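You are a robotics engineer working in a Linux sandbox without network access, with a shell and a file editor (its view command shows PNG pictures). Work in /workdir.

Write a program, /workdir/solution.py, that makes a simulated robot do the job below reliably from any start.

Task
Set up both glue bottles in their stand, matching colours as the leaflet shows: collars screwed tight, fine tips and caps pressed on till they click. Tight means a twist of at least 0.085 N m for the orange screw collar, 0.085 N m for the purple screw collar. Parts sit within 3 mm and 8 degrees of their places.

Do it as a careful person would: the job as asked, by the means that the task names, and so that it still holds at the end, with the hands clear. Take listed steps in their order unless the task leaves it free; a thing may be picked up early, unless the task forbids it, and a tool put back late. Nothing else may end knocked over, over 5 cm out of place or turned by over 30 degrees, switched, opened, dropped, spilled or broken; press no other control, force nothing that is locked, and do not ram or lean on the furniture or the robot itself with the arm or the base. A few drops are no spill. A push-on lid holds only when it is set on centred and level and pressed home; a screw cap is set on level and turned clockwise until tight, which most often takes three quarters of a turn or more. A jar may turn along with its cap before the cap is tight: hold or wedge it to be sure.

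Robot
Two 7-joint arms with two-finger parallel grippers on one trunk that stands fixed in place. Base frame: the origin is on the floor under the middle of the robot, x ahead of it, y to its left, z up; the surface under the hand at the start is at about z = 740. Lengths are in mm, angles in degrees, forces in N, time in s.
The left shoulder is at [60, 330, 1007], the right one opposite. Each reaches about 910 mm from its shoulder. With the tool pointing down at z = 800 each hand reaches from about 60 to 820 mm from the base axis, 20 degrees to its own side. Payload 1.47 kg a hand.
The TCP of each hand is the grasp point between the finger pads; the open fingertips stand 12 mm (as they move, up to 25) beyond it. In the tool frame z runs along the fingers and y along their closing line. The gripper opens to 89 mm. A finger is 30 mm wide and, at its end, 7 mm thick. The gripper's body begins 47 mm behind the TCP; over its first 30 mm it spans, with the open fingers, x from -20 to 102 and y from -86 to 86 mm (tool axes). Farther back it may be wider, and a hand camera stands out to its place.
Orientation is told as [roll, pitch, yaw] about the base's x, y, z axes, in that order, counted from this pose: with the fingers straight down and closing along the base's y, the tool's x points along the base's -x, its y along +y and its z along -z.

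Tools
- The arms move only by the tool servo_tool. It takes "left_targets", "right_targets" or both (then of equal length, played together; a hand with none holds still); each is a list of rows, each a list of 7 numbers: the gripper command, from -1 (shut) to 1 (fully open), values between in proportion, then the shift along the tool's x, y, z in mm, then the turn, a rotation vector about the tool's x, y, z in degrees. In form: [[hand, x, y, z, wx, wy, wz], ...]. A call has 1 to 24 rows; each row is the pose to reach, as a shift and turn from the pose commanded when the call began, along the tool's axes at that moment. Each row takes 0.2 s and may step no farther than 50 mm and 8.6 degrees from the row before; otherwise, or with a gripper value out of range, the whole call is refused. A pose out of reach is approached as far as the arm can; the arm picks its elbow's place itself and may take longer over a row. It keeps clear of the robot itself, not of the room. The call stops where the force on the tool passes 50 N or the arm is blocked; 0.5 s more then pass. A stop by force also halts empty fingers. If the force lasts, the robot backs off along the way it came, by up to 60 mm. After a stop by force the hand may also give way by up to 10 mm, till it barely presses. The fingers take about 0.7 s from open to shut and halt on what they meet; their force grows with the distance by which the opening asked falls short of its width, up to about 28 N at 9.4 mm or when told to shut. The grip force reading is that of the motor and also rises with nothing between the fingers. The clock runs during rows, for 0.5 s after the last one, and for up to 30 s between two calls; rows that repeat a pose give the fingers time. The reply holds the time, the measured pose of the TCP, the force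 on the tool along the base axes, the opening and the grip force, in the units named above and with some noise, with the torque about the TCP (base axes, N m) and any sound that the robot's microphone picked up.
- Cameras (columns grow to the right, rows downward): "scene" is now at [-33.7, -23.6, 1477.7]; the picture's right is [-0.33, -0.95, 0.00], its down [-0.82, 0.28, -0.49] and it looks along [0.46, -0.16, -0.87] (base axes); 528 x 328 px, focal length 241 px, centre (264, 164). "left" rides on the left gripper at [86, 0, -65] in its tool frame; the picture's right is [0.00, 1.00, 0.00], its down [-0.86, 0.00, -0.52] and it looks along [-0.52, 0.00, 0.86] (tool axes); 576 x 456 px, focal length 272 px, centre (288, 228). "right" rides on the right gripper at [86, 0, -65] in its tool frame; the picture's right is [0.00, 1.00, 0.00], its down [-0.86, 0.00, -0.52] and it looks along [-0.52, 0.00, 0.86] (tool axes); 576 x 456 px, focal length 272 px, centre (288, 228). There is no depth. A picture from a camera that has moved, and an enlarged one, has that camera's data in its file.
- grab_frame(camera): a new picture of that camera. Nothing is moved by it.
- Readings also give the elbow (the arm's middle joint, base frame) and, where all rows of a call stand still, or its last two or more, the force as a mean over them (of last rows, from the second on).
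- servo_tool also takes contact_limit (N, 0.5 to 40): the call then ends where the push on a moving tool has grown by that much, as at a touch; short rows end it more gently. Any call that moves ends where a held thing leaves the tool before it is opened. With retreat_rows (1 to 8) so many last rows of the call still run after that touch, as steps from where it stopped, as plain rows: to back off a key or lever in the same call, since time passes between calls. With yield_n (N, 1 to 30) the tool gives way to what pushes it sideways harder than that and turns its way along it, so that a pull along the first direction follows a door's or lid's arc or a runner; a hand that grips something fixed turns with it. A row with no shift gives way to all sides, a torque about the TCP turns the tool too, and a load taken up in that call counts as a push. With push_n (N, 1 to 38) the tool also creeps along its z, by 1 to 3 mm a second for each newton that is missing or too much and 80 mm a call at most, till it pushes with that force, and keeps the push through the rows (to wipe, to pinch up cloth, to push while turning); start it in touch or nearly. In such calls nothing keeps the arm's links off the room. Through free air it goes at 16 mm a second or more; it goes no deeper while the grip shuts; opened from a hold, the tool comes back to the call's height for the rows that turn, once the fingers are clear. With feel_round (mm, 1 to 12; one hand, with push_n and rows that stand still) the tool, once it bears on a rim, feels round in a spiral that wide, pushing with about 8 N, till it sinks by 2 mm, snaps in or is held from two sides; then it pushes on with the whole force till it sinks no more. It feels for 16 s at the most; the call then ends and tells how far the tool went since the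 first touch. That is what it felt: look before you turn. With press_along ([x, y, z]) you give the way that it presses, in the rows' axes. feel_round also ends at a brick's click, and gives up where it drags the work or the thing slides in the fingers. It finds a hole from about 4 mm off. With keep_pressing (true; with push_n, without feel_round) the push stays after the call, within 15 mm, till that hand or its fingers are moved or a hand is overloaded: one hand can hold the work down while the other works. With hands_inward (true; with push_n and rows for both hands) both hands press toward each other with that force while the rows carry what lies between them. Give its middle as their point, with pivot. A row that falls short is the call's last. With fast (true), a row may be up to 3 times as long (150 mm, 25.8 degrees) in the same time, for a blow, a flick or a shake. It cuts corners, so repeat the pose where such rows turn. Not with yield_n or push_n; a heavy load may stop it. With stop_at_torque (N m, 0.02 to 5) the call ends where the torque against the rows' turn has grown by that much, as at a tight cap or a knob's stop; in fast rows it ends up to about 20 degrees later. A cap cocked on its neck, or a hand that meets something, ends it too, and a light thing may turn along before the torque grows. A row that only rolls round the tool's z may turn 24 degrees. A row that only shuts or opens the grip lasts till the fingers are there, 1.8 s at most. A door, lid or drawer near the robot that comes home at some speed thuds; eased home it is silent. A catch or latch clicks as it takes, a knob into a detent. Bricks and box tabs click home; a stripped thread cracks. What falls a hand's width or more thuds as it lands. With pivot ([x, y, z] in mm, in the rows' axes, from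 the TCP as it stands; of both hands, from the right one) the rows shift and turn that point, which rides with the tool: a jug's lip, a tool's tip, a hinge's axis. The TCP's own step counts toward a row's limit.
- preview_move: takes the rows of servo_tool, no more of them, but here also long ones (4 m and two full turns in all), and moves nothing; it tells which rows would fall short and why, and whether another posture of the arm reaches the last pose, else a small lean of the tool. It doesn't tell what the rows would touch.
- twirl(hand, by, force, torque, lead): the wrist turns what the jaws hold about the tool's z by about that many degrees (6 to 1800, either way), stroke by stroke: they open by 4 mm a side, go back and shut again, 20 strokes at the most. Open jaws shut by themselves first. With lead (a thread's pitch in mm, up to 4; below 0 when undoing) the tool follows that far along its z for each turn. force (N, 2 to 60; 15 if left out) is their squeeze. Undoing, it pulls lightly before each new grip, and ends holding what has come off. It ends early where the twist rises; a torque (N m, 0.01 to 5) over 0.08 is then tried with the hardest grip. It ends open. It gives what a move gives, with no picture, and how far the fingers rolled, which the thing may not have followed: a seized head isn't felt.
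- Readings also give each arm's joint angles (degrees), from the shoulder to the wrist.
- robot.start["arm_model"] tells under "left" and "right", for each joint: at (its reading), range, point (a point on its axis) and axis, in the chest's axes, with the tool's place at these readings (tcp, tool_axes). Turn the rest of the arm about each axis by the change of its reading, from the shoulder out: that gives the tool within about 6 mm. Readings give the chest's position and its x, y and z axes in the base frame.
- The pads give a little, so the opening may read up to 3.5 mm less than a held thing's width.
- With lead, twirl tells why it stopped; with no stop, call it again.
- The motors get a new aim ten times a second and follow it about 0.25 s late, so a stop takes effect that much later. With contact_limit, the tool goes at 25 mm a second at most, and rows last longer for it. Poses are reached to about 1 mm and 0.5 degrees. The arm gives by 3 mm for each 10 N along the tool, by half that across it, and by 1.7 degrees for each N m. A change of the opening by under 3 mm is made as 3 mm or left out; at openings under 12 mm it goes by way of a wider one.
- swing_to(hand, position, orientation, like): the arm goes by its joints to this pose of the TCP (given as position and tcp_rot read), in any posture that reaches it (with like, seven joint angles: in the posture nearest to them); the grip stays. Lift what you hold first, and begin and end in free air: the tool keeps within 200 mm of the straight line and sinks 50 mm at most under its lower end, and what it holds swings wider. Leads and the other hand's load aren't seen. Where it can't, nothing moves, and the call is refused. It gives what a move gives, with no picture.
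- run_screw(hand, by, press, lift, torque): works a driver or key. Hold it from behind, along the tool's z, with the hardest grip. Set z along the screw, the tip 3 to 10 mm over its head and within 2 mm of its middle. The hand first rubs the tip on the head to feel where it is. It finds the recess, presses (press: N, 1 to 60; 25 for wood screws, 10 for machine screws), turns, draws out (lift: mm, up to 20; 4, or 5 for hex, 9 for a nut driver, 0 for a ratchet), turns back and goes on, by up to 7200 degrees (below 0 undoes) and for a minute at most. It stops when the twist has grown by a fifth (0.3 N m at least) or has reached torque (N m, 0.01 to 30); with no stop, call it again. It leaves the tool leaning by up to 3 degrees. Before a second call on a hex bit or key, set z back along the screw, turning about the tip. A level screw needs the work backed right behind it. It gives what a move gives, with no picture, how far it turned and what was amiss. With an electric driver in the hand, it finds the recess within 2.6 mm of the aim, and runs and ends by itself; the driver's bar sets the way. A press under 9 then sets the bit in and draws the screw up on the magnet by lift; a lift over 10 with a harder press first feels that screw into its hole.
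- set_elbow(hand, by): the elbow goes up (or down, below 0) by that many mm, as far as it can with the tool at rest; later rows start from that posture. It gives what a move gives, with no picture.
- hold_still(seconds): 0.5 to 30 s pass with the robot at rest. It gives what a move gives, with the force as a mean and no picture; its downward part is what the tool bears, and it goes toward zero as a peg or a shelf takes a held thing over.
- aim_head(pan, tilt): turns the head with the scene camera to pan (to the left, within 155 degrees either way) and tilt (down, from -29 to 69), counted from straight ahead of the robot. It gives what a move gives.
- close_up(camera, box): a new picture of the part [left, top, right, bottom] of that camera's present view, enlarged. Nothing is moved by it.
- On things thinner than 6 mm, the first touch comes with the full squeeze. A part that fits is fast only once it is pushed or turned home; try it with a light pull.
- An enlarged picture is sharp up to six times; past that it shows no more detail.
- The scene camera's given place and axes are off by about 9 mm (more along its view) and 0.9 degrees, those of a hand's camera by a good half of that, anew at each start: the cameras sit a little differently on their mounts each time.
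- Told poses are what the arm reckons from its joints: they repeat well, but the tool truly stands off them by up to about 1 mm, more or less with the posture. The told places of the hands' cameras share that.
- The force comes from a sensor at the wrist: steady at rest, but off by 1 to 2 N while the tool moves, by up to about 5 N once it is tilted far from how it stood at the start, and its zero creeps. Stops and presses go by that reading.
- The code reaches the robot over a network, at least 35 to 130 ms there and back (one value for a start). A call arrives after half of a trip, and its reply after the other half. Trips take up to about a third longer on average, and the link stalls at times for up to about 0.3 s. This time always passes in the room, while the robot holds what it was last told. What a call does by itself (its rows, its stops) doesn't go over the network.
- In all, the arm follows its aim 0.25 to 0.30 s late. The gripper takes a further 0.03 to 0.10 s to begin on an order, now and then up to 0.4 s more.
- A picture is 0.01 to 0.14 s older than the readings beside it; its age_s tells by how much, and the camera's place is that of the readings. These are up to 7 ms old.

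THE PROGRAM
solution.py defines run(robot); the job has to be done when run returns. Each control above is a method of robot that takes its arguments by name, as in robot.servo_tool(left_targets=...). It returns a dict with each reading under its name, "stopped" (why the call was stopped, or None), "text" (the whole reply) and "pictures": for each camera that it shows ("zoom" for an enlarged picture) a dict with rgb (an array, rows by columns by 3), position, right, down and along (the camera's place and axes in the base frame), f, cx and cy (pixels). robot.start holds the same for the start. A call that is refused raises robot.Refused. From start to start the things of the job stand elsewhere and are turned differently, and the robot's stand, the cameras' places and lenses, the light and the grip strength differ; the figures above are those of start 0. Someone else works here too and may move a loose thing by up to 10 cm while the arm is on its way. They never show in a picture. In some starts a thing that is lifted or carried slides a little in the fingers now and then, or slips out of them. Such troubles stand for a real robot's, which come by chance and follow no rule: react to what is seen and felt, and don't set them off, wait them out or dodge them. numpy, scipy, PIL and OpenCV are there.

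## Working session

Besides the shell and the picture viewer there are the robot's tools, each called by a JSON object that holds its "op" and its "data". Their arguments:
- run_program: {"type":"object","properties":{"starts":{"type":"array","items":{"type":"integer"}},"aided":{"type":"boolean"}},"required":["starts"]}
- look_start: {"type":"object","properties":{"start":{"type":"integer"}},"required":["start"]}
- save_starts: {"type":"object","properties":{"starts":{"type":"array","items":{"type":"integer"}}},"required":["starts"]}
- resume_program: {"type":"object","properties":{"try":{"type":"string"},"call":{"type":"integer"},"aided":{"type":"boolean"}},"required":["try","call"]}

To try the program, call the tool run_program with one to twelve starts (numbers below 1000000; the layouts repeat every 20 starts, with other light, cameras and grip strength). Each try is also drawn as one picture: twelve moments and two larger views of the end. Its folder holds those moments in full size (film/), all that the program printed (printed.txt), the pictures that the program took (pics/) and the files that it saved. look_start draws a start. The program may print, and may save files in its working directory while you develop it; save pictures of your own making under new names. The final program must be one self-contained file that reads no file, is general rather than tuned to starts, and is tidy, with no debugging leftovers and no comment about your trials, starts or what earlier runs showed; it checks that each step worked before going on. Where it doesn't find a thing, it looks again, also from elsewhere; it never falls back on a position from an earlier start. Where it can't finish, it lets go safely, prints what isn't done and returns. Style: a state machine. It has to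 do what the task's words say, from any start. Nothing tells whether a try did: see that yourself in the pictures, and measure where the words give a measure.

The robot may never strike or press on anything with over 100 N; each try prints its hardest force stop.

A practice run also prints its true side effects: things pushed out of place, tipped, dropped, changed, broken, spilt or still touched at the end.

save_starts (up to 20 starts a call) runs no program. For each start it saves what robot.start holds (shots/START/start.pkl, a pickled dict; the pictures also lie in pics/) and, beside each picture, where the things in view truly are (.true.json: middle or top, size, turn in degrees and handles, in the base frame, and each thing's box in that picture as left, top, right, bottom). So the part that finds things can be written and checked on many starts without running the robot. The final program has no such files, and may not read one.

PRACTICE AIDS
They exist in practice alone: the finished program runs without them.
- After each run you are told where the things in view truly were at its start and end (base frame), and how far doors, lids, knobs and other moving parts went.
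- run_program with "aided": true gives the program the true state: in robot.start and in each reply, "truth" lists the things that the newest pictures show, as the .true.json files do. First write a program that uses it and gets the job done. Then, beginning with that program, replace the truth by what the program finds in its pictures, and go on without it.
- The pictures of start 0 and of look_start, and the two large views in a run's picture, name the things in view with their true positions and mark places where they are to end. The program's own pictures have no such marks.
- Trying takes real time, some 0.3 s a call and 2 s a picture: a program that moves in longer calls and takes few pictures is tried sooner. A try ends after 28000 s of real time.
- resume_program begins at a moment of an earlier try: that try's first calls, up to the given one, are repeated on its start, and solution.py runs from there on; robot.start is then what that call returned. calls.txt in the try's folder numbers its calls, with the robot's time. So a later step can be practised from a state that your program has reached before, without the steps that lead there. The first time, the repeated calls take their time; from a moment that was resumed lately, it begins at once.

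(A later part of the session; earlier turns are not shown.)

```bash
cd /workdir && cat src/f_scene.py
```

```text
# ------------------------------------------------------------------------------- what is where on the table

BOARD_LOW, BOARD_HIGH, BOARD_TOP = np.array([-165, -290]), np.array([95, 290]), -28.0
STAND_BOXES = Boxes([((-28, -75, BOARD_TOP), (28, 75, 0)), ((-36, -83, BOARD_TOP), (36, 83, -14))])
PEG_BOXES = Boxes([((x - half, y - half, BOARD_TOP), (x + half, y + half, -19))
                   for x, y, half in ((-75, -150, 3), (15, -150, 4.5), (-70, 225, 3), (15, 235, 4.5))])
LEAFLET_BOXES = Boxes([((-150, -240, 0), (3, 240, 310))])
TRUNK = Pose(np.zeros(3), np.eye(3)), Boxes([((-150, -220, 700), (150, 220, 1300))])
RING = Surface((0, 0.0), (0, 19, 27.5), (0.3, 19, 27.5), (0.3, 0.0))


@dataclass(eq=False)
class Part:
    colour: str
    kind: str
    pose: Pose = None       # None while it is carried or lost
    fitted: bool = False
    tight: bool = False     # it has taken its twist, or its press
    tries: int = 0

    def __str__(self):
        return f"{self.colour} {self.kind}"

    @property
    def shape(self):
        return SHAPES[self.kind]

    @property
    def middle(self):
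        return self.pose(self.shape.paint.middle)


class Scene:
    """What is known of the things on the table, and how much room they leave."""

    def __init__(self):
        self.stand = None
        self.leaflet = None
        self.parts = {(colour, kind): Part(colour, kind) for kind in KINDS for colour in COLOURS}

    def placed(self, but=()):
        return [part for part in self.parts.values() if part.pose and part not in but]

    def stack(self, part):
        """The parts that belong under this one, from the bottom up, and itself."""
        return [self.parts[part.colour, kind] for kind in KINDS[:KINDS.index(part.kind) + 1]]

    def socket(self, colour):
        return self.stand @ Pose(SOCKETS[colour], np.eye(3))

    def seat(self, part):
        """Where the part is to end."""
        below = self.socket(part.colour) if part.kind == "bottle" else self.stack(part)[-2].pose
        return Pose(below.advanced(part.shape.seat).p, self.stand.R)

    def ground(self, points, margin=0.0):
        """The height of table, board or stand under the points, with their edges taken a margin farther out."""
        place = self.stand.inverse(points)[..., :2]
        on_board = ((place > BOARD_LOW - margin) & (place < BOARD_HIGH + margin)).all(axis=-1)
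        on_stand = (abs(place) < STAND_BOXES.high[0, :2] + margin).all(axis=-1)
        return self.stand.p[2] + np.select([on_stand, on_board], [0, BOARD_TOP], -STAND_HEIGHT)

    def height(self, points, margin=0.0):
        """How far the lowest of the points is above the ground."""
        return float((points[:, 2] - self.ground(points, margin)).min())

    def fixtures(self):
        known = [(self.stand, STAND_BOXES), (self.stand, PEG_BOXES), (self.leaflet, LEAFLET_BOXES)]
        return [(pose, boxes) for pose, boxes in known if pose]

    def blinds(self, but=()):
        """What may hide a part from a camera."""
        return self.fixtures() + [(part.pose, part.shape.body.box) for part in self.placed(but)
                                  if part.fitted or part.kind == "bottle"]

    def alike(self, colour, but=()):
        """The known surfaces of this colour."""
        return [(RING, self.socket(colour))] + [(part.shape.paint, part.pose) for part in self.placed(but)
                                                if part.colour == colour]

    def room(self, hand, pose, opening=None, but=()):
        """How near the hand and its load would come to anything but the ground."""
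        others = [TRUNK, *self.fixtures(), *hand.other.bodies(hand.other.pose)]
        cloud = np.concatenate([np.zeros((0, 3))] + [part.pose(part.shape.body.points[::7]) for part in self.placed(but)])
        return min(min(boxes.distance(place.inverse(cloud)), *(separation((place, boxes), other) for other in others))
                   for place, boxes in hand.bodies(pose, opening))

    def free_air(self, hand, pose, opening=None):
        """The same, and also above every loose part, wherever it may have got to."""
        tallest = max((part.shape.body.top for part in self.parts.values() if not part.fitted and part is not hand.load),
                      default=0)
        lowest = min(place(boxes.points)[:, 2].min() for place, boxes in hand.bodies(pose, opening))
        return min(lowest - (TABLE + STAND_HEIGHT + BOARD_TOP + tallest), self.room(hand, pose, opening))


# -------------------------------------------------------------------------------------------------- moving

TRAVEL_HEIGHTS = (0, 850, 880, 910, 945, 980, 1020, 1070)
AIR = 12.0


def lifted(pose, height, way):
    return pose.moved(way * max(height - pose.p[2], 0) / way[2])


def passable(scene, hand, low, high):
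    """Whether the straight way up from a pose is nowhere tighter than that pose."""
    shares = np.linspace(0, 1, int(np.linalg.norm(high.p - low.p) / 25) + 2)[1:]
    need = min(scene.room(hand, low), AIR) - 2
    return high.p[2] == low.p[2] or all(scene.room(hand, low.moved(share * (high.p - low.p))) > need for share in shares)


def plan_route(scene, hand, goal):
    """Where to rise to, where to swing to and with which joint angles, so that the goal lies straight ahead."""
    here, arm = hand.pose, hand.arm
    if arm.solve(goal) is None:
        raise Trouble(f"the {hand.name} hand cannot reach the pose")
    for height, upright in itertools.product(TRAVEL_HEIGHTS, (False, True)):
        start, end = (lifted(pose, height, UP if upright else -pose.axis) for pose in (here, goal))
        first, last = arm.solve(start, hand.joints), arm.solve(end)
        if first is None or last is None or min(scene.free_air(hand, start), scene.free_air(hand, end)) < AIR:
            continue
        sweep = abs(last - first).sum()
        shares = np.linspace(0, 1, int(sweep / 15) + 3)[1:-1]
        margins = AIR + np.sin(np.pi * shares) * min(sweep / 8, 15)
        path = (arm.forward(first + share * (last - first))[0].moved(-hand.offset) for share in shares)
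        if (all(scene.free_air(hand, pose) > margin for pose, margin in zip(path, margins))
                and passable(scene, hand, here, start) and passable(scene, hand, goal, end)):
            return start, end, last
    raise Trouble(f"the {hand.name} hand finds no clear way")


def travel(scene, hand, goal):
    start, end, joints = plan_route(scene, hand, goal)
    stopped = start.p[2] > hand.pose.p[2] + 1 and hand.line(start)
    stopped = stopped or hand.swing(end, joints)["stopped"]
    stopped = stopped or (end.p[2] > goal.p[2] + 1 and hand.line(goal))
    if hand.load and hand.gap < 3:
        raise Trouble(f"the {hand.load} slipped out")
    if stopped or np.linalg.norm(hand.pose.p - goal.p) > 8:
        raise Trouble(f"the {hand.name} hand was stopped on its way")


def travel_to_any(scene, hand, goals):
    """Go to the first of the goals that has a clear way; tells whether one had."""
    for goal in goals:
        before = hand.pose
        try:
            travel(scene, hand, goal)
            return True
        except Trouble:
            if np.linalg.norm(hand.step_to(before)) > 1 and scene.free_air(hand, hand.pose) < AIR / 2:
                raise
    return False


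def park(scene, hand):
    place = Pose(np.array([330.0, 470.0 * hand.side, 1020.0]), tool_down(0))
    if np.linalg.norm(hand.step_to(place)) > 20:
        travel(scene, hand, place)


# ------------------------------------------------------------------------------------------------- looking

def aim(point, camera_heading, elevation, distance):
    """The tool's pose that has the point in the middle of its camera's view."""
    camera = Pose(np.zeros(3), tool_down(camera_heading, CAMERA_DIP - elevation)) @ CAMERA
    return Pose(point - distance * camera.axis, camera.R) @ CAMERA.inverse


def look(hand, point=None, radius=None):
    """The whole view of the hand's camera, or an enlarged one round a point."""
    if point is None:
        return View(hand, hand.link("grab_frame", camera=hand.name)["pictures"][hand.name])
    lens = hand.link.robot.start["pictures"][hand.name]
    size = np.array(np.shape(lens["rgb"])[1::-1])
    seen = (hand.pose @ hand.mount).inverse(point)
    half = size * np.clip(lens["f"] * radius / seen[2] / size[1], 1 / 12, 1 / 2)
    middle = np.clip(lens["f"] * seen[:2] / seen[2] + [lens["cx"], lens["cy"]], half, size - half)
    box = np.round(np.r_[middle - half, middle + half]).astype(int).tolist()
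    return View(hand, hand.link("close_up", camera=hand.name, box=box)["pictures"]["zoom"])


def viewpoints(scene, hand, points, places, but=()):
    """Poses for the places (heading, elevation, distance), in their order but those that show the points best first."""
    bodies = scene.blinds(but) + hand.other.bodies(hand.other.pose)[:1]
    middle = (points.min(axis=0) + points.max(axis=0)) / 2
    poses = [aim(middle, *place) for place in places]
    shares = [in_sight((pose @ hand.mount).p, points, bodies).mean() for pose in poses]
    for index in np.argsort(np.linspace(0, 0.25, len(poses)) - shares):
        if shares[index] > 0.2 and scene.free_air(hand, poses[index]) > AIR + 3:
            yield poses[index]


def look_twice(scene, hand, points, radius, places, but=()):
    """Two enlarged views of the points from different sides."""
    park(scene, hand.other)
    if hand.opening < FULL_OPENING:
        hand.grip(FULL_OPENING)
    views = []
    for _ in range(2):
        goals = (pose for pose in viewpoints(scene, hand, points, places, but)
                 if all(50 < abs(wrap(heading(pose.R[:, 1]) - heading(view.tool.R[:, 1]))) < 125 for view in views))
        if not travel_to_any(scene, hand, goals):
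            raise Trouble(f"the {hand.name} hand finds no place to look from")
        views.append(look(hand, (points.min(axis=0) + points.max(axis=0)) / 2, radius))
    return views


# --------------------------------------------------------------------------------------------------- grips

FLOOR_GAP = 0.9


@dataclass(frozen=True)
class Grip:
    """A way to take a part: its pose in the tool's frame, its width between the pads and the opening before."""
    hold: Pose
    width: float
    opening: float


def pinch(shape, hold):
    """The width of a part between the pads, and the length of its axis along which they bear on it."""
    heights = np.arange(0.25, shape.body.top, 0.5)
    widths, axis = shape.body.widths(heights, hold.R[1]), hold(np.outer(heights, UP))
    between = (abs(axis[:, 0]) < FINGER_HALF_WIDTH) & (axis[:, 2] < finger_reach(widths.max()) - PAD_SETBACK)
    width = widths[between].max(initial=0)
    return width, (between & (widths > width - 1.2)).sum() / 2


def end_pose(shape, pose, closing, depth):
    """The tool along the axis of a part, its fingertips at this height of it."""
    reach = finger_reach(shape.body.widths(depth + 1, closing @ pose.R))
    return Pose(pose.advanced(depth + reach).p, axes(-pose.axis, closing))


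def end_poses(part):
    """Poses of the tool along the axis of a standing part, each with a cost."""
    shape, pose = part.shape, part.pose
    for spin, extra in itertools.product(range(0, 360, 15 if shape.round else 90), (0, 3, 6)):
        closing = pose.R @ level(spin)
        yield end_pose(shape, pose, closing, shape.end_depth + extra), extra + (not shape.round) * 6 * abs(level(spin)[1])


def side_poses(scene, part):
    """Poses of the tool across a part's mouth end, as deep as the ground lets them, each with a cost."""
    shape, pose = part.shape, part.pose
    across = heading(pose.axis) + 90
    for angle in range(0, 360, 180 if 15 < pose.tilt < 165 else 30):
        for lean, extra, bite in itertools.product((0, 12, -12, 25, -25, 45, -45), (0, -1.5, 2, 8), (12, 4)):
            rotation = axes(-UP, level(across + angle)) @ turn(0, lean, 0)
            along = pose.axis @ rotation
            width = shape.body.widths(shape.side_edge, rotation[:, 1] @ pose.R)
            corner = np.array([np.sign(along[0]) * FINGER_HALF_WIDTH, 0, finger_reach(width) - bite])
            tool = Pose(pose.advanced(shape.side_edge + extra).p - rotation @ corner, rotation)
            rise = max(FLOOR_GAP - scene.height(tool(gripper_boxes(round(width)).points), 2), 0)
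            if abs(along[0]) > 0.55:
                yield tool.moved(rise * UP), (10 + abs(lean) / 5 + 15 * abs(along[2]) + abs(extra) + 4 * (along[0] > 0)
                                              + 2 * max(5 - bite + rise, 0))


def takeover(shape, hold, gap):
    """The grips along its axis that another hand can get on a held part, the best first."""
    giver = Pose(np.zeros(3), np.eye(3)), gripper_boxes(round(gap))
    closings = [level(90), level(-90)] if shape.round else [hold.R @ level(spin) for spin in (0, 180, 90, 270)]
    for extra, closing in itertools.product(np.arange(0.5, 9, 1.0), closings):
        tool = end_pose(shape, hold, closing, shape.end_depth + extra)
        width, length = pinch(shape, tool.inverse @ hold)
        if length >= 2.5 and all(separation(giver, (tool, gripper_boxes(round(each)))) > 2.8 for each in (width, width + 14)):
            yield Grip(tool.inverse @ hold, width, width + 14)


def tool_over(seat, shape, hold, camera_heading, height=0.0):
    """The tool's pose that holds a part upright at a height over its seat, with the camera toward a heading."""
    across = tool_down(camera_heading) @ hold.R[:, 1]
    if not shape.round:
        across = np.copysign(1, across @ seat.R[:, 1]) * seat.R[:, 1]
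    return Pose(seat.p + height * UP, axes(UP, across)) @ hold.inverse


def plan_pick(scene, hands, part):
    """The hand and the grip with which to pick a part up, and whether it can go on to its seat from that grip."""
    shape, options = part.shape, []
    poses = [*end_poses(part)] if part.pose.tilt < 40 else []
    for (tool, cost), spare in itertools.product(poses + [*side_poses(scene, part)], (14, 8)):
        hold = tool.inverse @ part.pose
        width, length = pinch(shape, hold)
        grip = Grip(hold, width, width + spare)
        floor = min(scene.height(tool(gripper_boxes(round(gap)).points), 2) for gap in (width, grip.opening))
        if length >= 4 and floor > FLOOR_GAP - 0.1:
            options += [(cost + (14 - spare) / 2 + hand_cost(scene, hand, part, tool), hand, tool, grip) for hand in hands]
    options.sort(key=lambda option: option[0])
    for must_go_on, least_room in ((True, 8), (True, 3), (False, 3), (False, 1)):
        for _, hand, tool, grip in options:
            if (scene.room(hand, tool, grip.opening, [part]) > least_room
                    and scene.room(hand, tool.advanced(-25), grip.opening, [part]) > least_room
                    and hand.arm.solve(tool) is not None and hand.arm.solve(tool.advanced(-80)) is not None
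                    and (not must_go_on or goes_on(scene, hand, part, grip))):
                return hand, grip, must_go_on
    raise Trouble(f"no grip fits the {part} where it lies")


def along_fingers(hold):
    return hold.axis[2] < -0.75


def hand_cost(scene, hand, part, tool):
    """Long reaches to the part and to its seat count against a hand, and so does a wrist turned far round."""
    fitter = hand if along_fingers(tool.inverse @ part.pose) else hand.other
    stretches = np.array([hand.arm.stretch(tool.p), fitter.arm.stretch(scene.seat(part).p)])
    wrist = abs(wrap(heading(tool.R[:, 0]) - hand.arm.bearing(tool.p)))
    return (np.maximum(stretches - 520, 0) ** 2).sum() / 2500 + stretches[0] / 200 + (wrist / 110) ** 2


def goes_on(scene, hand, part, grip):
    """Whether the hand can fit a part so held, or hand it to the other for that."""
    if not along_fingers(grip.hold):
        hand, grip = hand.other, next(takeover(part.shape, grip.hold, grip.width), None)
    return grip is not None and hand.arm.solve(tool_over(scene.seat(part), part.shape, grip.hold, 0, 60)) is not None


def offers(scene, giver):
    """Poses in which the giver can hold its load out over the board, each with the other hand's grip on it."""
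    shape, taker = giver.load.shape, giver.other
    for grip in itertools.islice(takeover(shape, giver.hold, giver.gap), 4):
        relative = giver.hold @ grip.hold.inverse
        between = axes(relative.axis + UP, relative.axis - UP)
        for yaw, height, ahead in itertools.product((0, 25, -25), (95, 125, 160), (-125, -150)):
            rotation = axes(-UP, level(90 * giver.side + yaw)) @ between.T
            place = np.array([scene.stand.p[0] + ahead, 0, scene.stand.p[2] + height])
            pose = Pose(place - rotation @ giver.hold.p, rotation)
            taking = [(pose @ relative).advanced(-back) for back in (0, 70)]
            if (scene.free_air(giver, pose) > AIR + 3 and scene.free_air(taker, taking[0], grip.opening) > AIR + 3
                    and all(taker.arm.solve(each) is not None for each in taking)):
                yield pose


def resting_places(scene, hand):
    """Poses of the tool that rest its load on the board, standing or lying as it is held, the roomiest first."""
    shape, options = hand.load.shape, []
    for x, y, angle in itertools.product((-115, -85), range(-240, 241, 40), (90 * hand.side, 0)):
        held = tool_down(angle) @ hand.hold.R
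        axis = UP if along_fingers(hand.hold) else level(heading(held[:, 2]))
        across = held[:, 1] if along_fingers(hand.hold) or not shape.round else np.cross(UP, axis)
        pose = Pose(scene.stand([x, y, 0]), axes(axis, across)).advanced(-shape.body.middle[2])
        if shape.round:
            pose = Pose(pose.p, turn(*unit(np.cross(held[:, 2], axis)) * angle_between(held[:, 2], axis)) @ held)
        tool = pose @ hand.hold.inverse
        drop = min(scene.height(pose(shape.body.points)), scene.height(tool(gripper_boxes(round(hand.gap)).points)))
        tool = tool.moved(-drop * UP)
        options.append((abs(tool.p[1]) / 30 - scene.room(hand, tool, hand.gap + 14), len(options), tool))
    return [tool for *_, tool in sorted(options) if hand.arm.solve(tool) is not None]
```

```bash
cd /workdir && cat src/b_view.py src/c_stand.py src/d_leaflet.py
```

```text
# ------------------------------------------------------------------------------------------------ pictures

class View:
    """A picture from a hand's camera, with the places of both grippers at that moment."""

    def __init__(self, hand, picture):
        self.hand = hand
        self.rgb = cv2.GaussianBlur(np.asarray(picture["rgb"], np.float32), (0, 0), 0.8)
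        self.size = np.array(self.rgb.shape[1::-1])
        self.f, self.centre = float(picture["f"]), np.array([picture["cx"], picture["cy"]], float) - 0.5
        facing = np.array([picture["right"], picture["down"], picture["along"]], float).T
        self.tool = Pose(hand.reading("position"), Rotation.from_matrix(facing @ CAMERA.R.T).as_matrix())
        self.blinds = [(each.pose, gripper_boxes(round(each.gap), each is hand)) for each in (hand, hand.other)]

    @property
    def camera(self):
        return self.tool.moved(-self.hand.offset) @ self.hand.mount

    def project(self, points, camera=None):
        seen = (camera or self.camera).inverse(points)
        return self.f * seen[..., :2] / np.maximum(seen[..., 2:], 1) + self.centre

    def rays(self, pixels):
        slopes = (np.asarray(pixels, float) - self.centre) / self.f
        return unit(np.concatenate([slopes, np.ones_like(slopes[..., :1])], axis=-1) @ self.camera.R.T)

    def at_height(self, pixels, height):
        """Where the rays through these pixels meet a level plane."""
        eye, rays = self.camera.p, self.rays(pixels)
        return eye + rays * (height - eye[2]) / np.minimum(rays[..., 2:], -0.05)

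    def scale(self, point):
        """Pixels to a mm at this point."""
        return self.f / max(self.camera.inverse(point)[2], 1)

    def frames(self, points, border=3):
        pixels = self.project(points)
        return ((pixels > border) & (pixels < self.size - 1 - border)).all(axis=-1)

    def shows(self, points, blinds=()):
        """Which of the points lie in the picture and are hidden by no gripper and none of the blinds."""
        return self.frames(points) & in_sight(self.camera.p, points, [*self.blinds, *blinds])

    @cached_property
    def tints(self):
        """How orange and how purple each pixel is, whatever its brightness."""
        red, green, blue = cv2.split(np.log(self.rgb + 12))
        return {"orange": red - np.maximum(green, blue), "purple": np.minimum(blue - green, red - green + 0.25)}

    def coloured(self, colour):
        return self.tints[colour] > (self.hand.wood_tint + 0.08 if colour == "orange" else 0.2)


def sample(image, pixels, outside=None):
    """The image at a two-dimensional array of pixel places."""
    border = dict(borderMode=cv2.BORDER_REPLICATE) if outside is None else dict(borderValue=outside)
    return cv2.remap(image, np.asarray(pixels, np.float32), None, cv2.INTER_LINEAR, **border)


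def find_edges(image, pixels, normals, reach):
    """How far out along each normal the image falls most steeply (a colour image: changes), and by how much."""
    steps = np.arange(-np.ceil(reach) - 1, np.ceil(reach) + 2)
    lines = pixels[:, None] + steps[:, None] * normals[:, None]
    profile = sum(sample(image, lines + aside * (normals[:, None, ::-1] * [1, -1])) for aside in (-1.5, 0, 1.5)) / 3
    fall = profile[:, :-2] - profile[:, 2:]
    if fall.ndim == 3:
        fall = np.linalg.norm(fall, axis=2)
    rows, best = np.arange(len(fall)), np.clip(fall.argmax(axis=1), 1, fall.shape[1] - 2)
    before, peak, after = fall[rows, best - 1], fall[rows, best], fall[rows, best + 1]
    nudge = np.clip((before - after) / np.minimum(2 * (before - 2 * peak + after), -1e-9), -1, 1)
    return steps[best + 1] + nudge, peak


def grid(low, high, pitch):
    """The points of a level grid, as rows along x."""
    return np.stack(np.meshgrid(np.arange(low[0], high[0], pitch), np.arange(low[1], high[1], pitch), [0.0]),
                    axis=-1)[:, :, 0]


# ---------------------------------------------------------------------- the stand, and camera calibration

STAND_HEIGHT = 37.0
SOCKETS = {"orange": np.array([0, 40.0, 0]), "purple": np.array([0, -40.0, 0])}
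RING_CORNER_CENTRE = np.array([4.0, 12.5])
RING_CORNER_RADIUS = 14.3
RING_WIDTH = 3.7


def ring_distance(points):
    """How far level points lie outside the outer edge of a ring round the origin."""
    beyond = abs(points[..., :2]) - RING_CORNER_CENTRE
    return np.linalg.norm(np.maximum(beyond, 0), axis=-1) + np.minimum(beyond.max(axis=-1), 0) - RING_CORNER_RADIUS


def ring_outline():
    """Points of a ring's outer edge, and the edge's direction there."""
    normals = np.array([level(angle) for angle in np.arange(7.5, 360, 15)])
    corners = np.sign(normals) * [*RING_CORNER_CENTRE, 0] + RING_CORNER_RADIUS * normals
    sides = [(level(angle) * (reach + RING_CORNER_RADIUS) + level(angle + 90) * along, level(angle))
             for angle, reach, half in zip((0, 90, 180, 270), [*RING_CORNER_CENTRE] * 2, [*RING_CORNER_CENTRE[::-1]] * 2)
             for along in np.linspace(-half, half, int(half / 1.3))]
    points, normals = np.r_[corners, [s[0] for s in sides]], np.r_[normals, [s[1] for s in sides]]
    return points, np.cross(UP, normals)


def spot_stand(view, around, radius, turns):
    """The best match of the pair of rings at the height of a point: its strength and the stand's pose."""
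    pitch = max(1.0, 1.2 / view.scale(around)) if radius < 100 else 2.0
    ground = grid(around - radius - 70, around + radius + 70, pitch) + around[2] * UP
    pixels = view.project(ground)
    maps = {colour: sample(view.tints[colour], pixels, 0.0) for colour in COLOURS}
    patch = grid((-34, -34), (34.1, 34.1), pitch)
    patch -= patch.mean(axis=(0, 1))
    best = (-1.0, None)
    for angle in turns:
        rotation = turn(0, 0, angle)
        outside = ring_distance(patch @ rotation)
        ring, rim = abs(outside + RING_WIDTH / 2) < RING_WIDTH / 2, abs(outside - 3.5) < 2
        kernel = (ring / ring.sum() - rim / rim.sum()).astype(np.float32)
        matches = []
        for colour in COLOURS:
            shift = np.c_[np.eye(2), -(rotation @ SOCKETS[colour])[:2] / pitch]
            match = cv2.filter2D(maps[colour], -1, kernel)
            matches.append(np.maximum(cv2.warpAffine(match, shift, match.shape[::-1]), 0))
        match = np.sqrt(matches[0] * matches[1]) * matches[1]
        row, column = np.unravel_index(match.argmax(), match.shape)
        if match[row, column] > best[0]:
            best = (float(match[row, column]), Pose(ground[row, column], rotation))
    return best


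def find_stand(views, table):
    """The pose of the middle of the stand's top on which several views agree, or None."""
    around = np.array([480, 0, table + STAND_HEIGHT])
    spotted = [spot_stand(view, around, 330, range(0, 360, 10)) for view in views]
    groups = [[(strength, other) for strength, other in spotted if strength > 0.02
               and np.linalg.norm(other.p - pose.p) < 35 and other.R[:, 1] @ pose.R[:, 1] > 0.95]
              for _, pose in spotted]
    group = max(groups, key=lambda members: sum(strength for strength, _ in members))
    if len(group) < 2:
        return None
    across = np.mean([pose.R[:, 1] for _, pose in group], axis=0)
    return Pose(np.mean([pose.p for _, pose in group], axis=0), axes(UP, across))


class Calibration:
    """Fits the cameras' mounts, the offset between the arms and the stand's pose to views of the rings."""

    SPREAD = np.array([30, 30, 0.7, 10] + [8, 8, 8, 1, 1, 1, 0.6, 0.6, 0.6] * 2)
    PRIOR_WEIGHT = 40

    def __init__(self, hands, views, stand):
        self.hands, self.views, self.guess = hands, views, stand
        points, tangents = ring_outline()
        self.points = np.concatenate([points + SOCKETS[colour] for colour in COLOURS])
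        self.tangents = np.tile(tangents, (2, 1))
        self.colours = np.repeat(COLOURS, len(points))
        self.values = np.zeros(len(self.SPREAD))

    def apply(self, values):
        for hand, own in zip(self.hands, values[4:].reshape(2, 9)):
            hand.mount = Pose(CAMERA.p + own[:3], turn(*own[3:6]) @ CAMERA.R)
            hand.offset = own[6:]
        return Pose(self.guess.p + values[:3], turn(0, 0, values[3]) @ self.guess.R)

    def outline(self, view, stand):
        pixels = view.project(stand(self.points))
        tangents = unit(view.project(stand(self.points + 0.1 * self.tangents)) - pixels)
        return pixels, tangents[:, ::-1] * [-1, 1]

    def solve(self, sightings, tolerance):
        """Sightings hold a view, which points it shows, where it shows them and the edge's normals there."""
        def misses(values):
            stand = self.apply(values)
            return np.concatenate([((view.project(stand(self.points[shown])) - pixels[shown]) * normals[shown]).sum(axis=1)
                                   / view.scale(stand.p) for view, shown, pixels, normals in sightings]
                                  + [np.tile(tolerance * values / self.SPREAD, self.PRIOR_WEIGHT)])
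        result = least_squares(misses, self.values, loss="soft_l1", f_scale=tolerance, x_scale=self.SPREAD, max_nfev=12)
        self.values = result.x
        return self.apply(self.values), float(np.median(abs(result.fun[:-len(self.SPREAD) * self.PRIOR_WEIGHT])))

    def run(self):
        """The stand's pose, and the median miss of the rings' edges."""
        stand = self.apply(self.values)
        turns = heading(stand.R[:, 0]) + np.arange(-8, 9, 2)
        sightings = []
        for view in self.views:
            strength, apparent = spot_stand(view, stand.p, 30, turns)
            if strength > 0.02:
                sightings.append((view, view.shows(apparent(self.points)), *self.outline(view, apparent)))
        stand, miss = self.solve(sightings, 1.0)
        for reach, fine in ((3, False), (2, False), (1.2, True), (0.9, True)):
            sightings = []
            for view in self.views:
                pixels, normals = self.outline(view, stand)
                span = max(reach * view.scale(stand.p), 2)
                orange, purple = (find_edges(view.rgb if fine else view.tints[colour], pixels, normals, span)[0]
                                  for colour in COLOURS)
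                found = pixels + np.where(self.colours == "orange", orange, purple)[:, None] * normals
                sightings.append((view, view.shows(stand(self.points)), found, normals))
            stand, miss = self.solve(sightings, reach / 5)
        self.measure_wood(stand)
        return stand, miss

    def measure_wood(self, stand):
        """How orange the bare top of the stand looks to each camera."""
        points = stand(grid((-20, -8), (21, 9), 4.0))
        for hand in self.hands:
            hand.wood_tint = float(np.median([sample(view.tints["orange"], view.project(points))
                                              for view in self.views if view.hand is hand]))


# --------------------------------------------------------------------------------------------- the leaflet

def triangulate(first, first_pixels, second, second_pixels):
    """Where pairs of rays come nearest to each other, and how near."""
    a, b = first.rays(first_pixels), second.rays(second_pixels)
    base, cross = second.camera.p - first.camera.p, np.cross(a, b)
    square = np.maximum((cross ** 2).sum(axis=-1, keepdims=True), 1e-9)
    on_a = first.camera.p + a * (np.cross(base, b) * cross).sum(axis=-1, keepdims=True) / square
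    on_b = second.camera.p + b * (np.cross(base, a) * cross).sum(axis=-1, keepdims=True) / square
    return (on_a + on_b) / 2, np.linalg.norm(on_a - on_b, axis=-1)


def stereo_points(first, second):
    """The places of the features that two views share."""
    finder = cv2.SIFT_create(contrastThreshold=0.02)
    (keys, marks), (other_keys, other_marks) = (
        finder.detectAndCompute(cv2.cvtColor(view.rgb, cv2.COLOR_RGB2GRAY).astype(np.uint8), None)
        for view in (first, second))
    if len(keys) < 2 or len(other_keys) < 2:
        return np.zeros((0, 3))
    pairs = np.array([(keys[best.queryIdx].pt, other_keys[best.trainIdx].pt)
                      for best, second_best in cv2.BFMatcher().knnMatch(marks, other_marks, k=2)
                      if best.distance < 0.8 * second_best.distance]).reshape(-1, 2, 2)
    points, miss = triangulate(first, pairs[:, 0], second, pairs[:, 1])
    return points[miss < 3]


def find_leaflet(points, stand, table):
    """The printed face: origin in the middle of its foot, z up its slope, x out toward the robot; or None."""
    points = points[(points[:, 2] > table + 25) & (points[:, 0] > stand.p[0] + 100)
                    & (np.linalg.norm((points - stand.p)[:, :2], axis=1) < 520)]
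    if len(points) < 25:
        return None
    trios = points[np.random.default_rng(0).integers(len(points), size=(300, 3))]
    normals = unit(np.cross(trios[:, 1] - trios[:, 0], trios[:, 2] - trios[:, 0]))
    near = (abs(normals @ points.T - (normals * trios[:, 0]).sum(axis=1)[:, None]) < 5) & (abs(normals[:, :1]) > 0.5)
    face = points[near[near.sum(axis=1).argmax()]]
    if len(face) < 25:
        return None
    middle = face.mean(axis=0)
    normal = np.linalg.svd(face - middle, full_matrices=False)[2][2]
    normal *= -np.sign(normal[0])
    rotation = axes(UP - normal[2] * normal, np.cross(UP, normal))
    across = np.percentile((face - middle) @ rotation[:, 1], [1, 99]).mean()
    return Pose(middle + rotation @ [0, across, (table - middle[2]) / rotation[2, 2]], rotation)
```

```bash
cd /workdir && cat src/e_parts.py src/g_find.py
```

```text
# ----------------------------------------------------------------------------------------------- the parts

class Surface:
    """A stack of rings, each given by its height and its radius, or its half widths along x and y."""

    SIDES = 32

    def __init__(self, *profile):
        angles = (np.arange(self.SIDES) + 0.5) * 2 * np.pi / self.SIDES
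        circle = np.c_[np.cos(angles), np.sin(angles)]
        oval = np.sign(circle) * abs(circle) ** 0.78
        rings = np.array([np.c_[size * (oval if len(size) == 2 else circle), np.full(self.SIDES, height)]
                          for height, *size in profile])
        beside = np.roll(rings, -1, axis=1)
        self.faces = np.stack([rings[:-1], beside[:-1], beside[1:], rings[1:]], axis=2).reshape(-1, 4, 3)
        self.normals = np.cross(self.faces[:, 2] - self.faces[:, 0], self.faces[:, 3] - self.faces[:, 1])
        numbers = np.pad(np.arange(len(self.faces)).reshape(-1, self.SIDES), ((1, 1), (0, 0)), constant_values=-1)
        starts = np.r_[rings, rings[:-1]].reshape(-1, 3)
        ways = np.r_[beside, rings[1:]].reshape(-1, 3) - starts
        sides = np.c_[np.r_[numbers[1:], np.roll(numbers[1:-1], 1, axis=1)].ravel(),
                      np.r_[numbers[:-1], numbers[1:-1]].ravel()]
        counts = np.ceil(np.linalg.norm(ways, axis=1) / 1.5).astype(int)
        shares = np.concatenate([(np.arange(count) + 0.5) / count for count in counts if count])
        edge = np.repeat(np.arange(len(starts)), counts)
        self.points = starts[edge] + shares[:, None] * ways[edge]
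        self.tangents, self.sides = unit(ways[edge]), sides[edge]
        self.rings, self.top = rings, rings[-1, 0, 2]
        self.box = Boxes([(rings.min(axis=(0, 1)), rings.max(axis=(0, 1)))])
        self.middle = (self.box.low[0] + self.box.high[0]) / 2

    def widths(self, heights, direction):
        return np.interp(heights, self.rings[:, 0, 2], 2 * (self.rings[:, :, :2] @ unit(direction[:2])).max(axis=1))

    def facing(self, view, pose):
        return ((pose.inverse(view.camera.p) - self.faces[:, 0]) * self.normals).sum(axis=1) > 0

    def mask(self, view, pose):
        """The pixels that the surface covers."""
        mask = np.zeros(view.size[::-1], np.uint8)
        corners = view.project(pose(self.faces[self.facing(view, pose)]))
        for face in np.round(16 * np.clip(corners, -2000, 3000)).astype(np.int32):
            cv2.fillConvexPoly(mask, face, 1, shift=4)
        return mask

    def outline(self, view, pose, blinds=(), covered=0):
        """The outline that is neither hidden nor on covered pixels: points of the part, pixels, outward normals."""
        lit = np.r_[self.facing(view, pose), False][self.sides].astype(int)
        sense = lit[:, 0] - lit[:, 1]
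        points, tangents = self.points[sense != 0], (self.tangents * sense[:, None])[sense != 0]
        pixels = view.project(pose(points))
        along = view.project(pose(points + 0.1 * tangents)) - pixels
        normals = unit(along)[:, ::-1] * [-1, 1]
        keep = view.shows(pose(points), blinds) & (np.linalg.norm(along, axis=1) > 0.02 * view.scale(pose.p))
        if keep.any():
            keep &= sample(self.mask(view, pose) | covered, [pixels + 2.5 * normals])[0] == 0
        return points[keep], pixels[keep], normals[keep]


@dataclass(frozen=True)
class Shape:
    """A kind of part.  Heights are along its axis, from its mouth."""
    body: Surface
    paint: Surface      # the share of the body that has the part's colour
    side_edge: float    # the height up to which a hand covers it that grips it from the side
    end_depth: float    # the height down to which a hand covers it that grips it along its axis
    seat: float         # the height at which it ends on the part below
    entry: float        # how far above its seat it first meets that part
    home: float         # how near to its seat it must look
    most_skew: float    # how far off the fingers' direction it may be held while it is fitted
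    round: bool = True


def round_surfaces(*profile, needle=()):
    return [Surface((0, 0.0), *rings, (rings[-1][0], 0.0)) for rings in ([*profile, *needle], profile)]


SHAPES = {
    "bottle": Shape(Surface((0, 0.0), (0, 11.5, 20), (3, 12.7, 21.25), (55, 12.7, 21.25), (60, 11.3, 18),
                            (63.5, 8.5, 11.5), (64.5, 7.1), (77, 7.1), (77, 0.0)),
                    Surface((7.9, 12.7, 21.25), (52.7, 12.7, 21.25)),
                    side_edge=30, end_depth=37, seat=-22, entry=22, home=2, most_skew=12, round=False),
    "collar": Shape(*round_surfaces((0, 12.37), (14.1, 12.37), (15, 11.4), (15, 3.3), (23, 3.3), (24, 2.5)),
                    side_edge=5.5, end_depth=3, seat=65, entry=13, home=1.5, most_skew=10),
    "tip": Shape(*round_surfaces((0, 6.95), (9.6, 6.95), (10, 6.5), (10, 4.65), (17, 4.65), (21, 2.0),
                                 needle=[(21, 0.6), (37, 0.6)]),
                 side_edge=7.5, end_depth=11, seat=15.3, entry=8.7, home=1, most_skew=7),
    "cap": Shape(*round_surfaces((0, 7.5), (12, 7.5), (13, 7.0), (31.5, 7.0), (33, 6.0)),
                 side_edge=9, end_depth=12.8, seat=10, entry=27, home=0.9, most_skew=7),
}


@dataclass(frozen=True)
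class Sighting:
    """A part as fitted to pictures; support is the share of its outline that they bear out."""
    kind: str
    pose: Pose
    support: float
    miss: float

    @property
    def merit(self):
        return self.support - self.miss


def edge_equations(view, colour, outline, pose, middle, span, fine):
    """For each outline point: how a shift and a turn move it, how far off its edge is, and whether it has one."""
    points, pixels, normals = outline
    scale, tint = view.scale(middle), view.tints[colour]
    offsets = find_edges(view.rgb if fine else tint, pixels, normals, max(span * scale, 2))[0]
    inside, outside = sample(tint, [pixels + (offsets + way * (1.5 + 0.7 * scale))[:, None] * normals for way in (-1, 1)])
    outward = unit(view.rays(pixels + normals) - view.rays(pixels))
    rows = np.c_[outward, np.radians(np.cross(pose(points) - middle, outward))]
    return rows, offsets / scale, inside - outside > 0.08, np.full(len(points), 1 / scale)


def fit(kind, colour, views, guess, blinds=(), beside=(), reach=4.0, shift=20.0, tilt=30.0, frame=np.eye(3)):
    """Lay a part's outline on the edges in the views.

    Edges are sought within reach of the guess, which may be off by shift and tilt (along and about the frame's
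    axes).  Beside lists the surfaces and poses of other things of the same colour.  Each view may slip a little.
    """
    paint, pose = SHAPES[kind].paint, guess
    covers = [sum(surface.mask(view, place) for surface, place in beside) for view in views]
    slips = np.zeros((len(views), 2))
    prior = block_diag(frame / np.square(shift) @ frame.T, frame / np.square(tilt) @ frame.T, np.eye(slips.size) / 0.3 ** 2)
    for stage, span in enumerate([reach, reach, reach * 0.7, reach / 2, max(reach / 3, 1.2), 1.0, 0.8, 0.8]):
        middle, equations = pose(paint.middle), []
        for view, covered, slip, own in zip(views, covers, slips, np.eye(len(views))):
            points, pixels, normals = paint.outline(view, pose, blinds, covered)
            if len(points) > 3:
                outline = points, pixels + view.scale(middle) * slip, normals
                rows, *rest = edge_equations(view, colour, outline, pose, middle, span, stage > 4)
                equations.append((np.c_[rows, np.kron(own, normals)], *rest))
        if not equations:
            return Sighting(kind, guess, 0.0, np.inf)
        rows, misses, real, grain = map(np.concatenate, zip(*equations))
        so_far = np.r_[middle - guess(paint.middle), turn_of(pose.R @ guess.R.T), slips.ravel()]
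        step = np.zeros(len(prior))
        for _ in range(4):
            weighted = rows.T * real / (8 * ((span / 4 + 0.3 * grain) ** 2 + (misses - rows @ step) ** 2))
            step = np.linalg.solve(weighted @ rows + prior, weighted @ misses - prior @ so_far)
        pose = pose.turned(step[3:6], middle).moved(step[:3])
        slips += step[6:].reshape(-1, 2)
    misses = abs(misses - rows @ step)
    support = (real & (misses < 0.4 + 0.6 * grain)).sum() / max(len(misses), 25)
    return Sighting(kind, pose, float(support), float(np.minimum(misses, 0.6).mean()))


def resting_rotations(kind):
    """The ways in which a part may stand or lie, near enough for a fit to start from."""
    standing = [turn(0, 0, angle) for angle in ((0,) if SHAPES[kind].round else range(0, 180, 30))]
    lying = [turn(0, 0, angle) @ turn(0, 90, 0) for angle in range(0, 360, 30)]
    return standing + lying


def neck_end(bottle, views, blinds):
    """A bottle's label looks alike both ways up: choose the way that fits the edges of its white ends."""
    shape = SHAPES["bottle"]

    def contrast(pose):
        falls = [np.zeros(1)]
        for view in views:
            points, pixels, normals = shape.body.outline(view, pose, blinds)
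            white = abs(points[:, 2] - shape.paint.middle[2]) > 26
            if white.any():
                falls.append(find_edges(np.log(view.rgb + 25), pixels[white], normals[white], 2)[1])
        return np.minimum(np.concatenate(falls), 0.1).mean()

    ways = [bottle, bottle @ Pose(2 * shape.paint.middle, turn(0, 180, 0))]
    return max(ways, key=(lambda pose: pose.axis[2]) if abs(bottle.axis[2]) > 0.6 else contrast)


def unexplained(view, colour, known):
    """The pixels of this colour that none of the known surfaces accounts for."""
    mask = cv2.morphologyEx(view.coloured(colour).astype(np.uint8), cv2.MORPH_CLOSE, np.ones((3, 3)))
    for surface, pose in known:
        rim = 3 + 2 * int(min(1.5 * view.scale(pose.p), 8))
        if view.frames(pose.p, -200):
            mask &= 1 - cv2.dilate(surface.mask(view, pose), np.ones((rim, rim)))
    return mask


def blobs(mask, least_area):
    """The patches of a mask, each as a mask, the largest first."""
    count, labels, stats, _ = cv2.connectedComponentsWithStats(cv2.morphologyEx(mask, cv2.MORPH_CLOSE, np.ones((5, 5))))
    areas = stats[:, cv2.CC_STAT_AREA]
    return [(labels == label).astype(np.uint8) for label in np.argsort(-areas) if label and areas[label] > least_area]


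def centroid(mask):
    moments = cv2.moments(mask)
    return np.array([moments["m10"], moments["m01"]]) / max(moments["m00"], 1)


def recognise(colour, blob, views, ground, blinds, beside):
    """The part, resting on the ground, that best explains a blob of the first view and all the views' edges."""
    view, middle, guesses = views[0], centroid(blob), []
    for kind, shape in SHAPES.items():
        for rotation in resting_rotations(kind):
            rise = -((shape.body.points - shape.paint.middle) @ rotation[2]).min()
            height = ground(view.at_height(middle, TABLE + rise)) + rise
            pose = Pose(view.at_height(middle, height) - rotation @ shape.paint.middle, rotation)
            off = centroid(shape.paint.mask(view, pose))
            pose = pose.moved(view.at_height(middle, height) - view.at_height(off, height))
            mask = shape.paint.mask(view, pose)
            guesses.append((cv2.countNonZero(mask & blob) / max(cv2.countNonZero(mask | blob), 1), kind, pose))
    guesses.sort(key=lambda guess: -guess[0])
    best = max((fit(kind, colour, views, pose, blinds, beside, reach=6) for _, kind, pose in guesses[:16]),
               key=lambda sighting: sighting.merit)
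    return replace(best, pose=neck_end(best.pose, views, blinds)) if best.kind == "bottle" else best


def coloured_spots(colour, views, low, high, blinds, known):
    """The places between two corners on which the views agree that something new has this colour, the surest first."""
    pitch = 3.0
    ground = grid(low, high, pitch)
    heights = np.arange(low[2], high[2], 6.0)
    space = np.concatenate([ground + height * UP for height in heights])
    votes = np.array([sample(unexplained(view, colour, known), view.project(space), 0) for view in views]) > 0
    likely = votes.sum(axis=0) >= 2
    shown = np.array([view.shows(space[likely], blinds) for view in views])
    count = (votes[:, likely] & shown).sum(axis=0)
    score = np.zeros(likely.shape, np.float32)
    score[likely] = (count >= 2) * (count / (shown.sum(axis=0) + 0.5)) ** 3
    score = score.reshape(len(heights), *ground.shape[:2])
    total, moment = (cv2.GaussianBlur(np.tensordot(weights, score, 1), (0, 0), 5 / pitch)
                     for weights in (np.ones(len(heights)), heights))
    peaks = (total == cv2.dilate(total, np.ones((11, 11)))) & (total > 0.08)
    spots = ground[peaks] + np.outer(moment[peaks] / total[peaks], UP)
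    return spots[np.argsort(-total[peaks])]


# ------------------------------------------------------------------------------------------ finding things

SURVEY_PLACES = ([(440, 200, 1050)], [(330, 120, 980), (520, 330, 1000)], [(270, 330, 1030), (560, 60, 1060)])
STAND_PLACES = ((0, 65, 230), (90, 35, 260), (90, 85, 230), (-90, 55, 200), (-170, 50, 230))
SURE = 0.62


def nearer(hands, point):
    return max(hands, key=lambda hand: hand.side * point[1])


def views_from(scene, hand, poses, *zoom):
    park(scene, hand.other)
    if hand.opening < FULL_OPENING:
        hand.grip(FULL_OPENING)
    return [look(hand, *zoom) for pose in poses if travel_to_any(scene, hand, [pose])]


def survey(scene, hands, places):
    """Views all round from above, each hand on its own side."""
    return [view for hand in hands for view in views_from(
        scene, hand, [Pose(np.multiply(place, (1.0, hand.side, 1)), tool_down(angle * hand.side))
                      for place in places for angle in (0, -90, 90, 180)])]


def locate_fixtures(scene, hands, wide):
    """Find the stand in wide views, calibrate the cameras on it, and find the leaflet behind it."""
    guess = find_stand(wide, TABLE)
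    if guess is None:
        raise Trouble("the stand is not in view")
    scene.stand, close, pairs = guess, [], []
    for hand in hands:
        close += views_from(scene, hand, [aim(guess.p, angle * hand.side, *rest) for angle, *rest in STAND_PLACES], guess.p, 75)
        pairs.append(views_from(scene, hand, [Pose(guess.p + (-40, aside * hand.side, 225), tool_down(0, -65))
                                              for aside in (0, 120)]))
    rings = guess(list(SOCKETS.values()))
    scene.stand, miss = Calibration(hands, close + [view for view in sum(pairs, wide) if view.shows(rings).all()], guess).run()
    if miss > 0.6:
        raise Trouble("the views of the stand do not agree")
    points = np.concatenate([np.zeros((0, 3))] + [stereo_points(*pair) for pair in pairs if len(pair) == 2])
    behind_board = Pose(scene.stand([BOARD_HIGH[0] + 40, 0, -STAND_HEIGHT]), scene.stand.R @ turn(0, 30, 0) @ turn(0, 0, 180))
    scene.leaflet = find_leaflet(points, scene.stand, TABLE) or behind_board


def take_stock(scene, views, point, radius):
    """Recognise the loose parts round a point, and note where they lie."""
    for part in scene.placed():
        if not part.fitted and np.linalg.norm((part.middle - point)[:2]) < 0.6 * radius:
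            part.pose = None
    for colour, pair in itertools.product(COLOURS, (views, views[::-1])):
        view = pair[0]
        for blob in blobs(unexplained(view, colour, scene.alike(colour)), 40 * view.scale(point) ** 2)[:4]:
            if np.linalg.norm(view.at_height(centroid(blob), point[2]) - point) > radius:
                continue
            sighting = recognise(colour, blob, pair, scene.ground, scene.blinds(), scene.alike(colour))
            part, points = scene.parts[colour, sighting.kind], sighting.pose(SHAPES[sighting.kind].body.points)
            afloat = np.clip(0, scene.height(points, 2), scene.height(points, -2))
            if sighting.support > SURE and abs(afloat) < 4 and not part.fitted:
                part.pose = sighting.pose.moved(-afloat * UP)


def study(scene, hands, point, radius):
    hand = nearer(hands, point)
    around = np.array([point + 18 * level(angle) for angle in range(0, 360, 45)])
    places = [(angle * hand.side, elevation, distance) for elevation, distance in ((CAMERA_DIP, 250), (72, 290))
              for angle in (-90, 0, -150, 90, -45, 45, -120, 180, 135)]
    near = [part for part in scene.placed() if not part.fitted and np.linalg.norm(part.middle - point) < 0.6 * radius]
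    take_stock(scene, look_twice(scene, hand, around, radius, places, near), point, radius)


def search(scene, hands, wide):
    """Study the coloured spots of wide views till no part is missing."""
    low, high = scene.stand.p + (-300, -460, -34), scene.stand.p + (260, 460, 35)
    for colour in COLOURS:
        own = [part for part in scene.parts.values() if part.colour == colour and not part.fitted]
        for spot in coloured_spots(colour, wide, low, high, scene.blinds(), scene.alike(colour))[:12]:
            printed = LEAFLET_BOXES.distance(scene.leaflet.inverse(spot[None])) < 12
            known = any(part.pose and np.linalg.norm(part.middle - spot) < 0.7 * part.shape.body.top for part in own)
            if not printed and not known and not all(part.pose for part in own):
                with suppress(Trouble):
                    study(scene, hands, spot, 85)


def best_fit(scene, part, views, guesses, **options):
    """The best fit of a part from several guesses; the first one that is beyond doubt ends the search."""
    stack, best = [each for each in scene.parts.values() if each.colour == part.colour and each.fitted], None
    blinds, beside = scene.blinds([part, *stack]), scene.alike(part.colour, [part]) + options.pop("beside", [])
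    for guess in guesses:
        sighting = fit(part.kind, part.colour, views, guess, blinds, beside, **options)
        best = max(best or sighting, sighting, key=lambda each: each.merit)
        if best.support > 0.8:
            break
    return best


def measure_hold(scene, hand, views):
    """See how the hand's load sits between its pads, where it may have slid or turned."""
    tool = hand.pose
    pads = tool.advanced(finger_reach(hand.gap) - 6).p
    guesses = [(tool @ hand.hold).turned(lean * tool.R[:, 1], pads).moved(tool.R @ (across, 0, along))
               for lean in (0, 14, -14, 30, -30) for across in (0, 6, -6) for along in (0, 6)]
    sighting = best_fit(scene, hand.load, views, guesses, shift=5, tilt=(0.5, 10, 0.5), frame=tool.R)
    if sighting.support < 0.45:
        raise Trouble(f"the {hand.load} is not to be seen in the fingers")
    hand.hold = tool.inverse @ sighting.pose


def measure_fitted(scene, part, views, beside):
    """See where exactly a part stands that has been fitted; tells whether it is there."""
    upright = Pose(part.pose.p, axes(UP, part.pose.R[:, 1]))
    sighting = best_fit(scene, part, views, [upright], beside=beside, reach=3, shift=(3, 3, 1.5), tilt=(0.3, 0.3, 10))
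    if sighting.support > 0.35:
        part.pose = sighting.pose
    return sighting.support > 0.35
```

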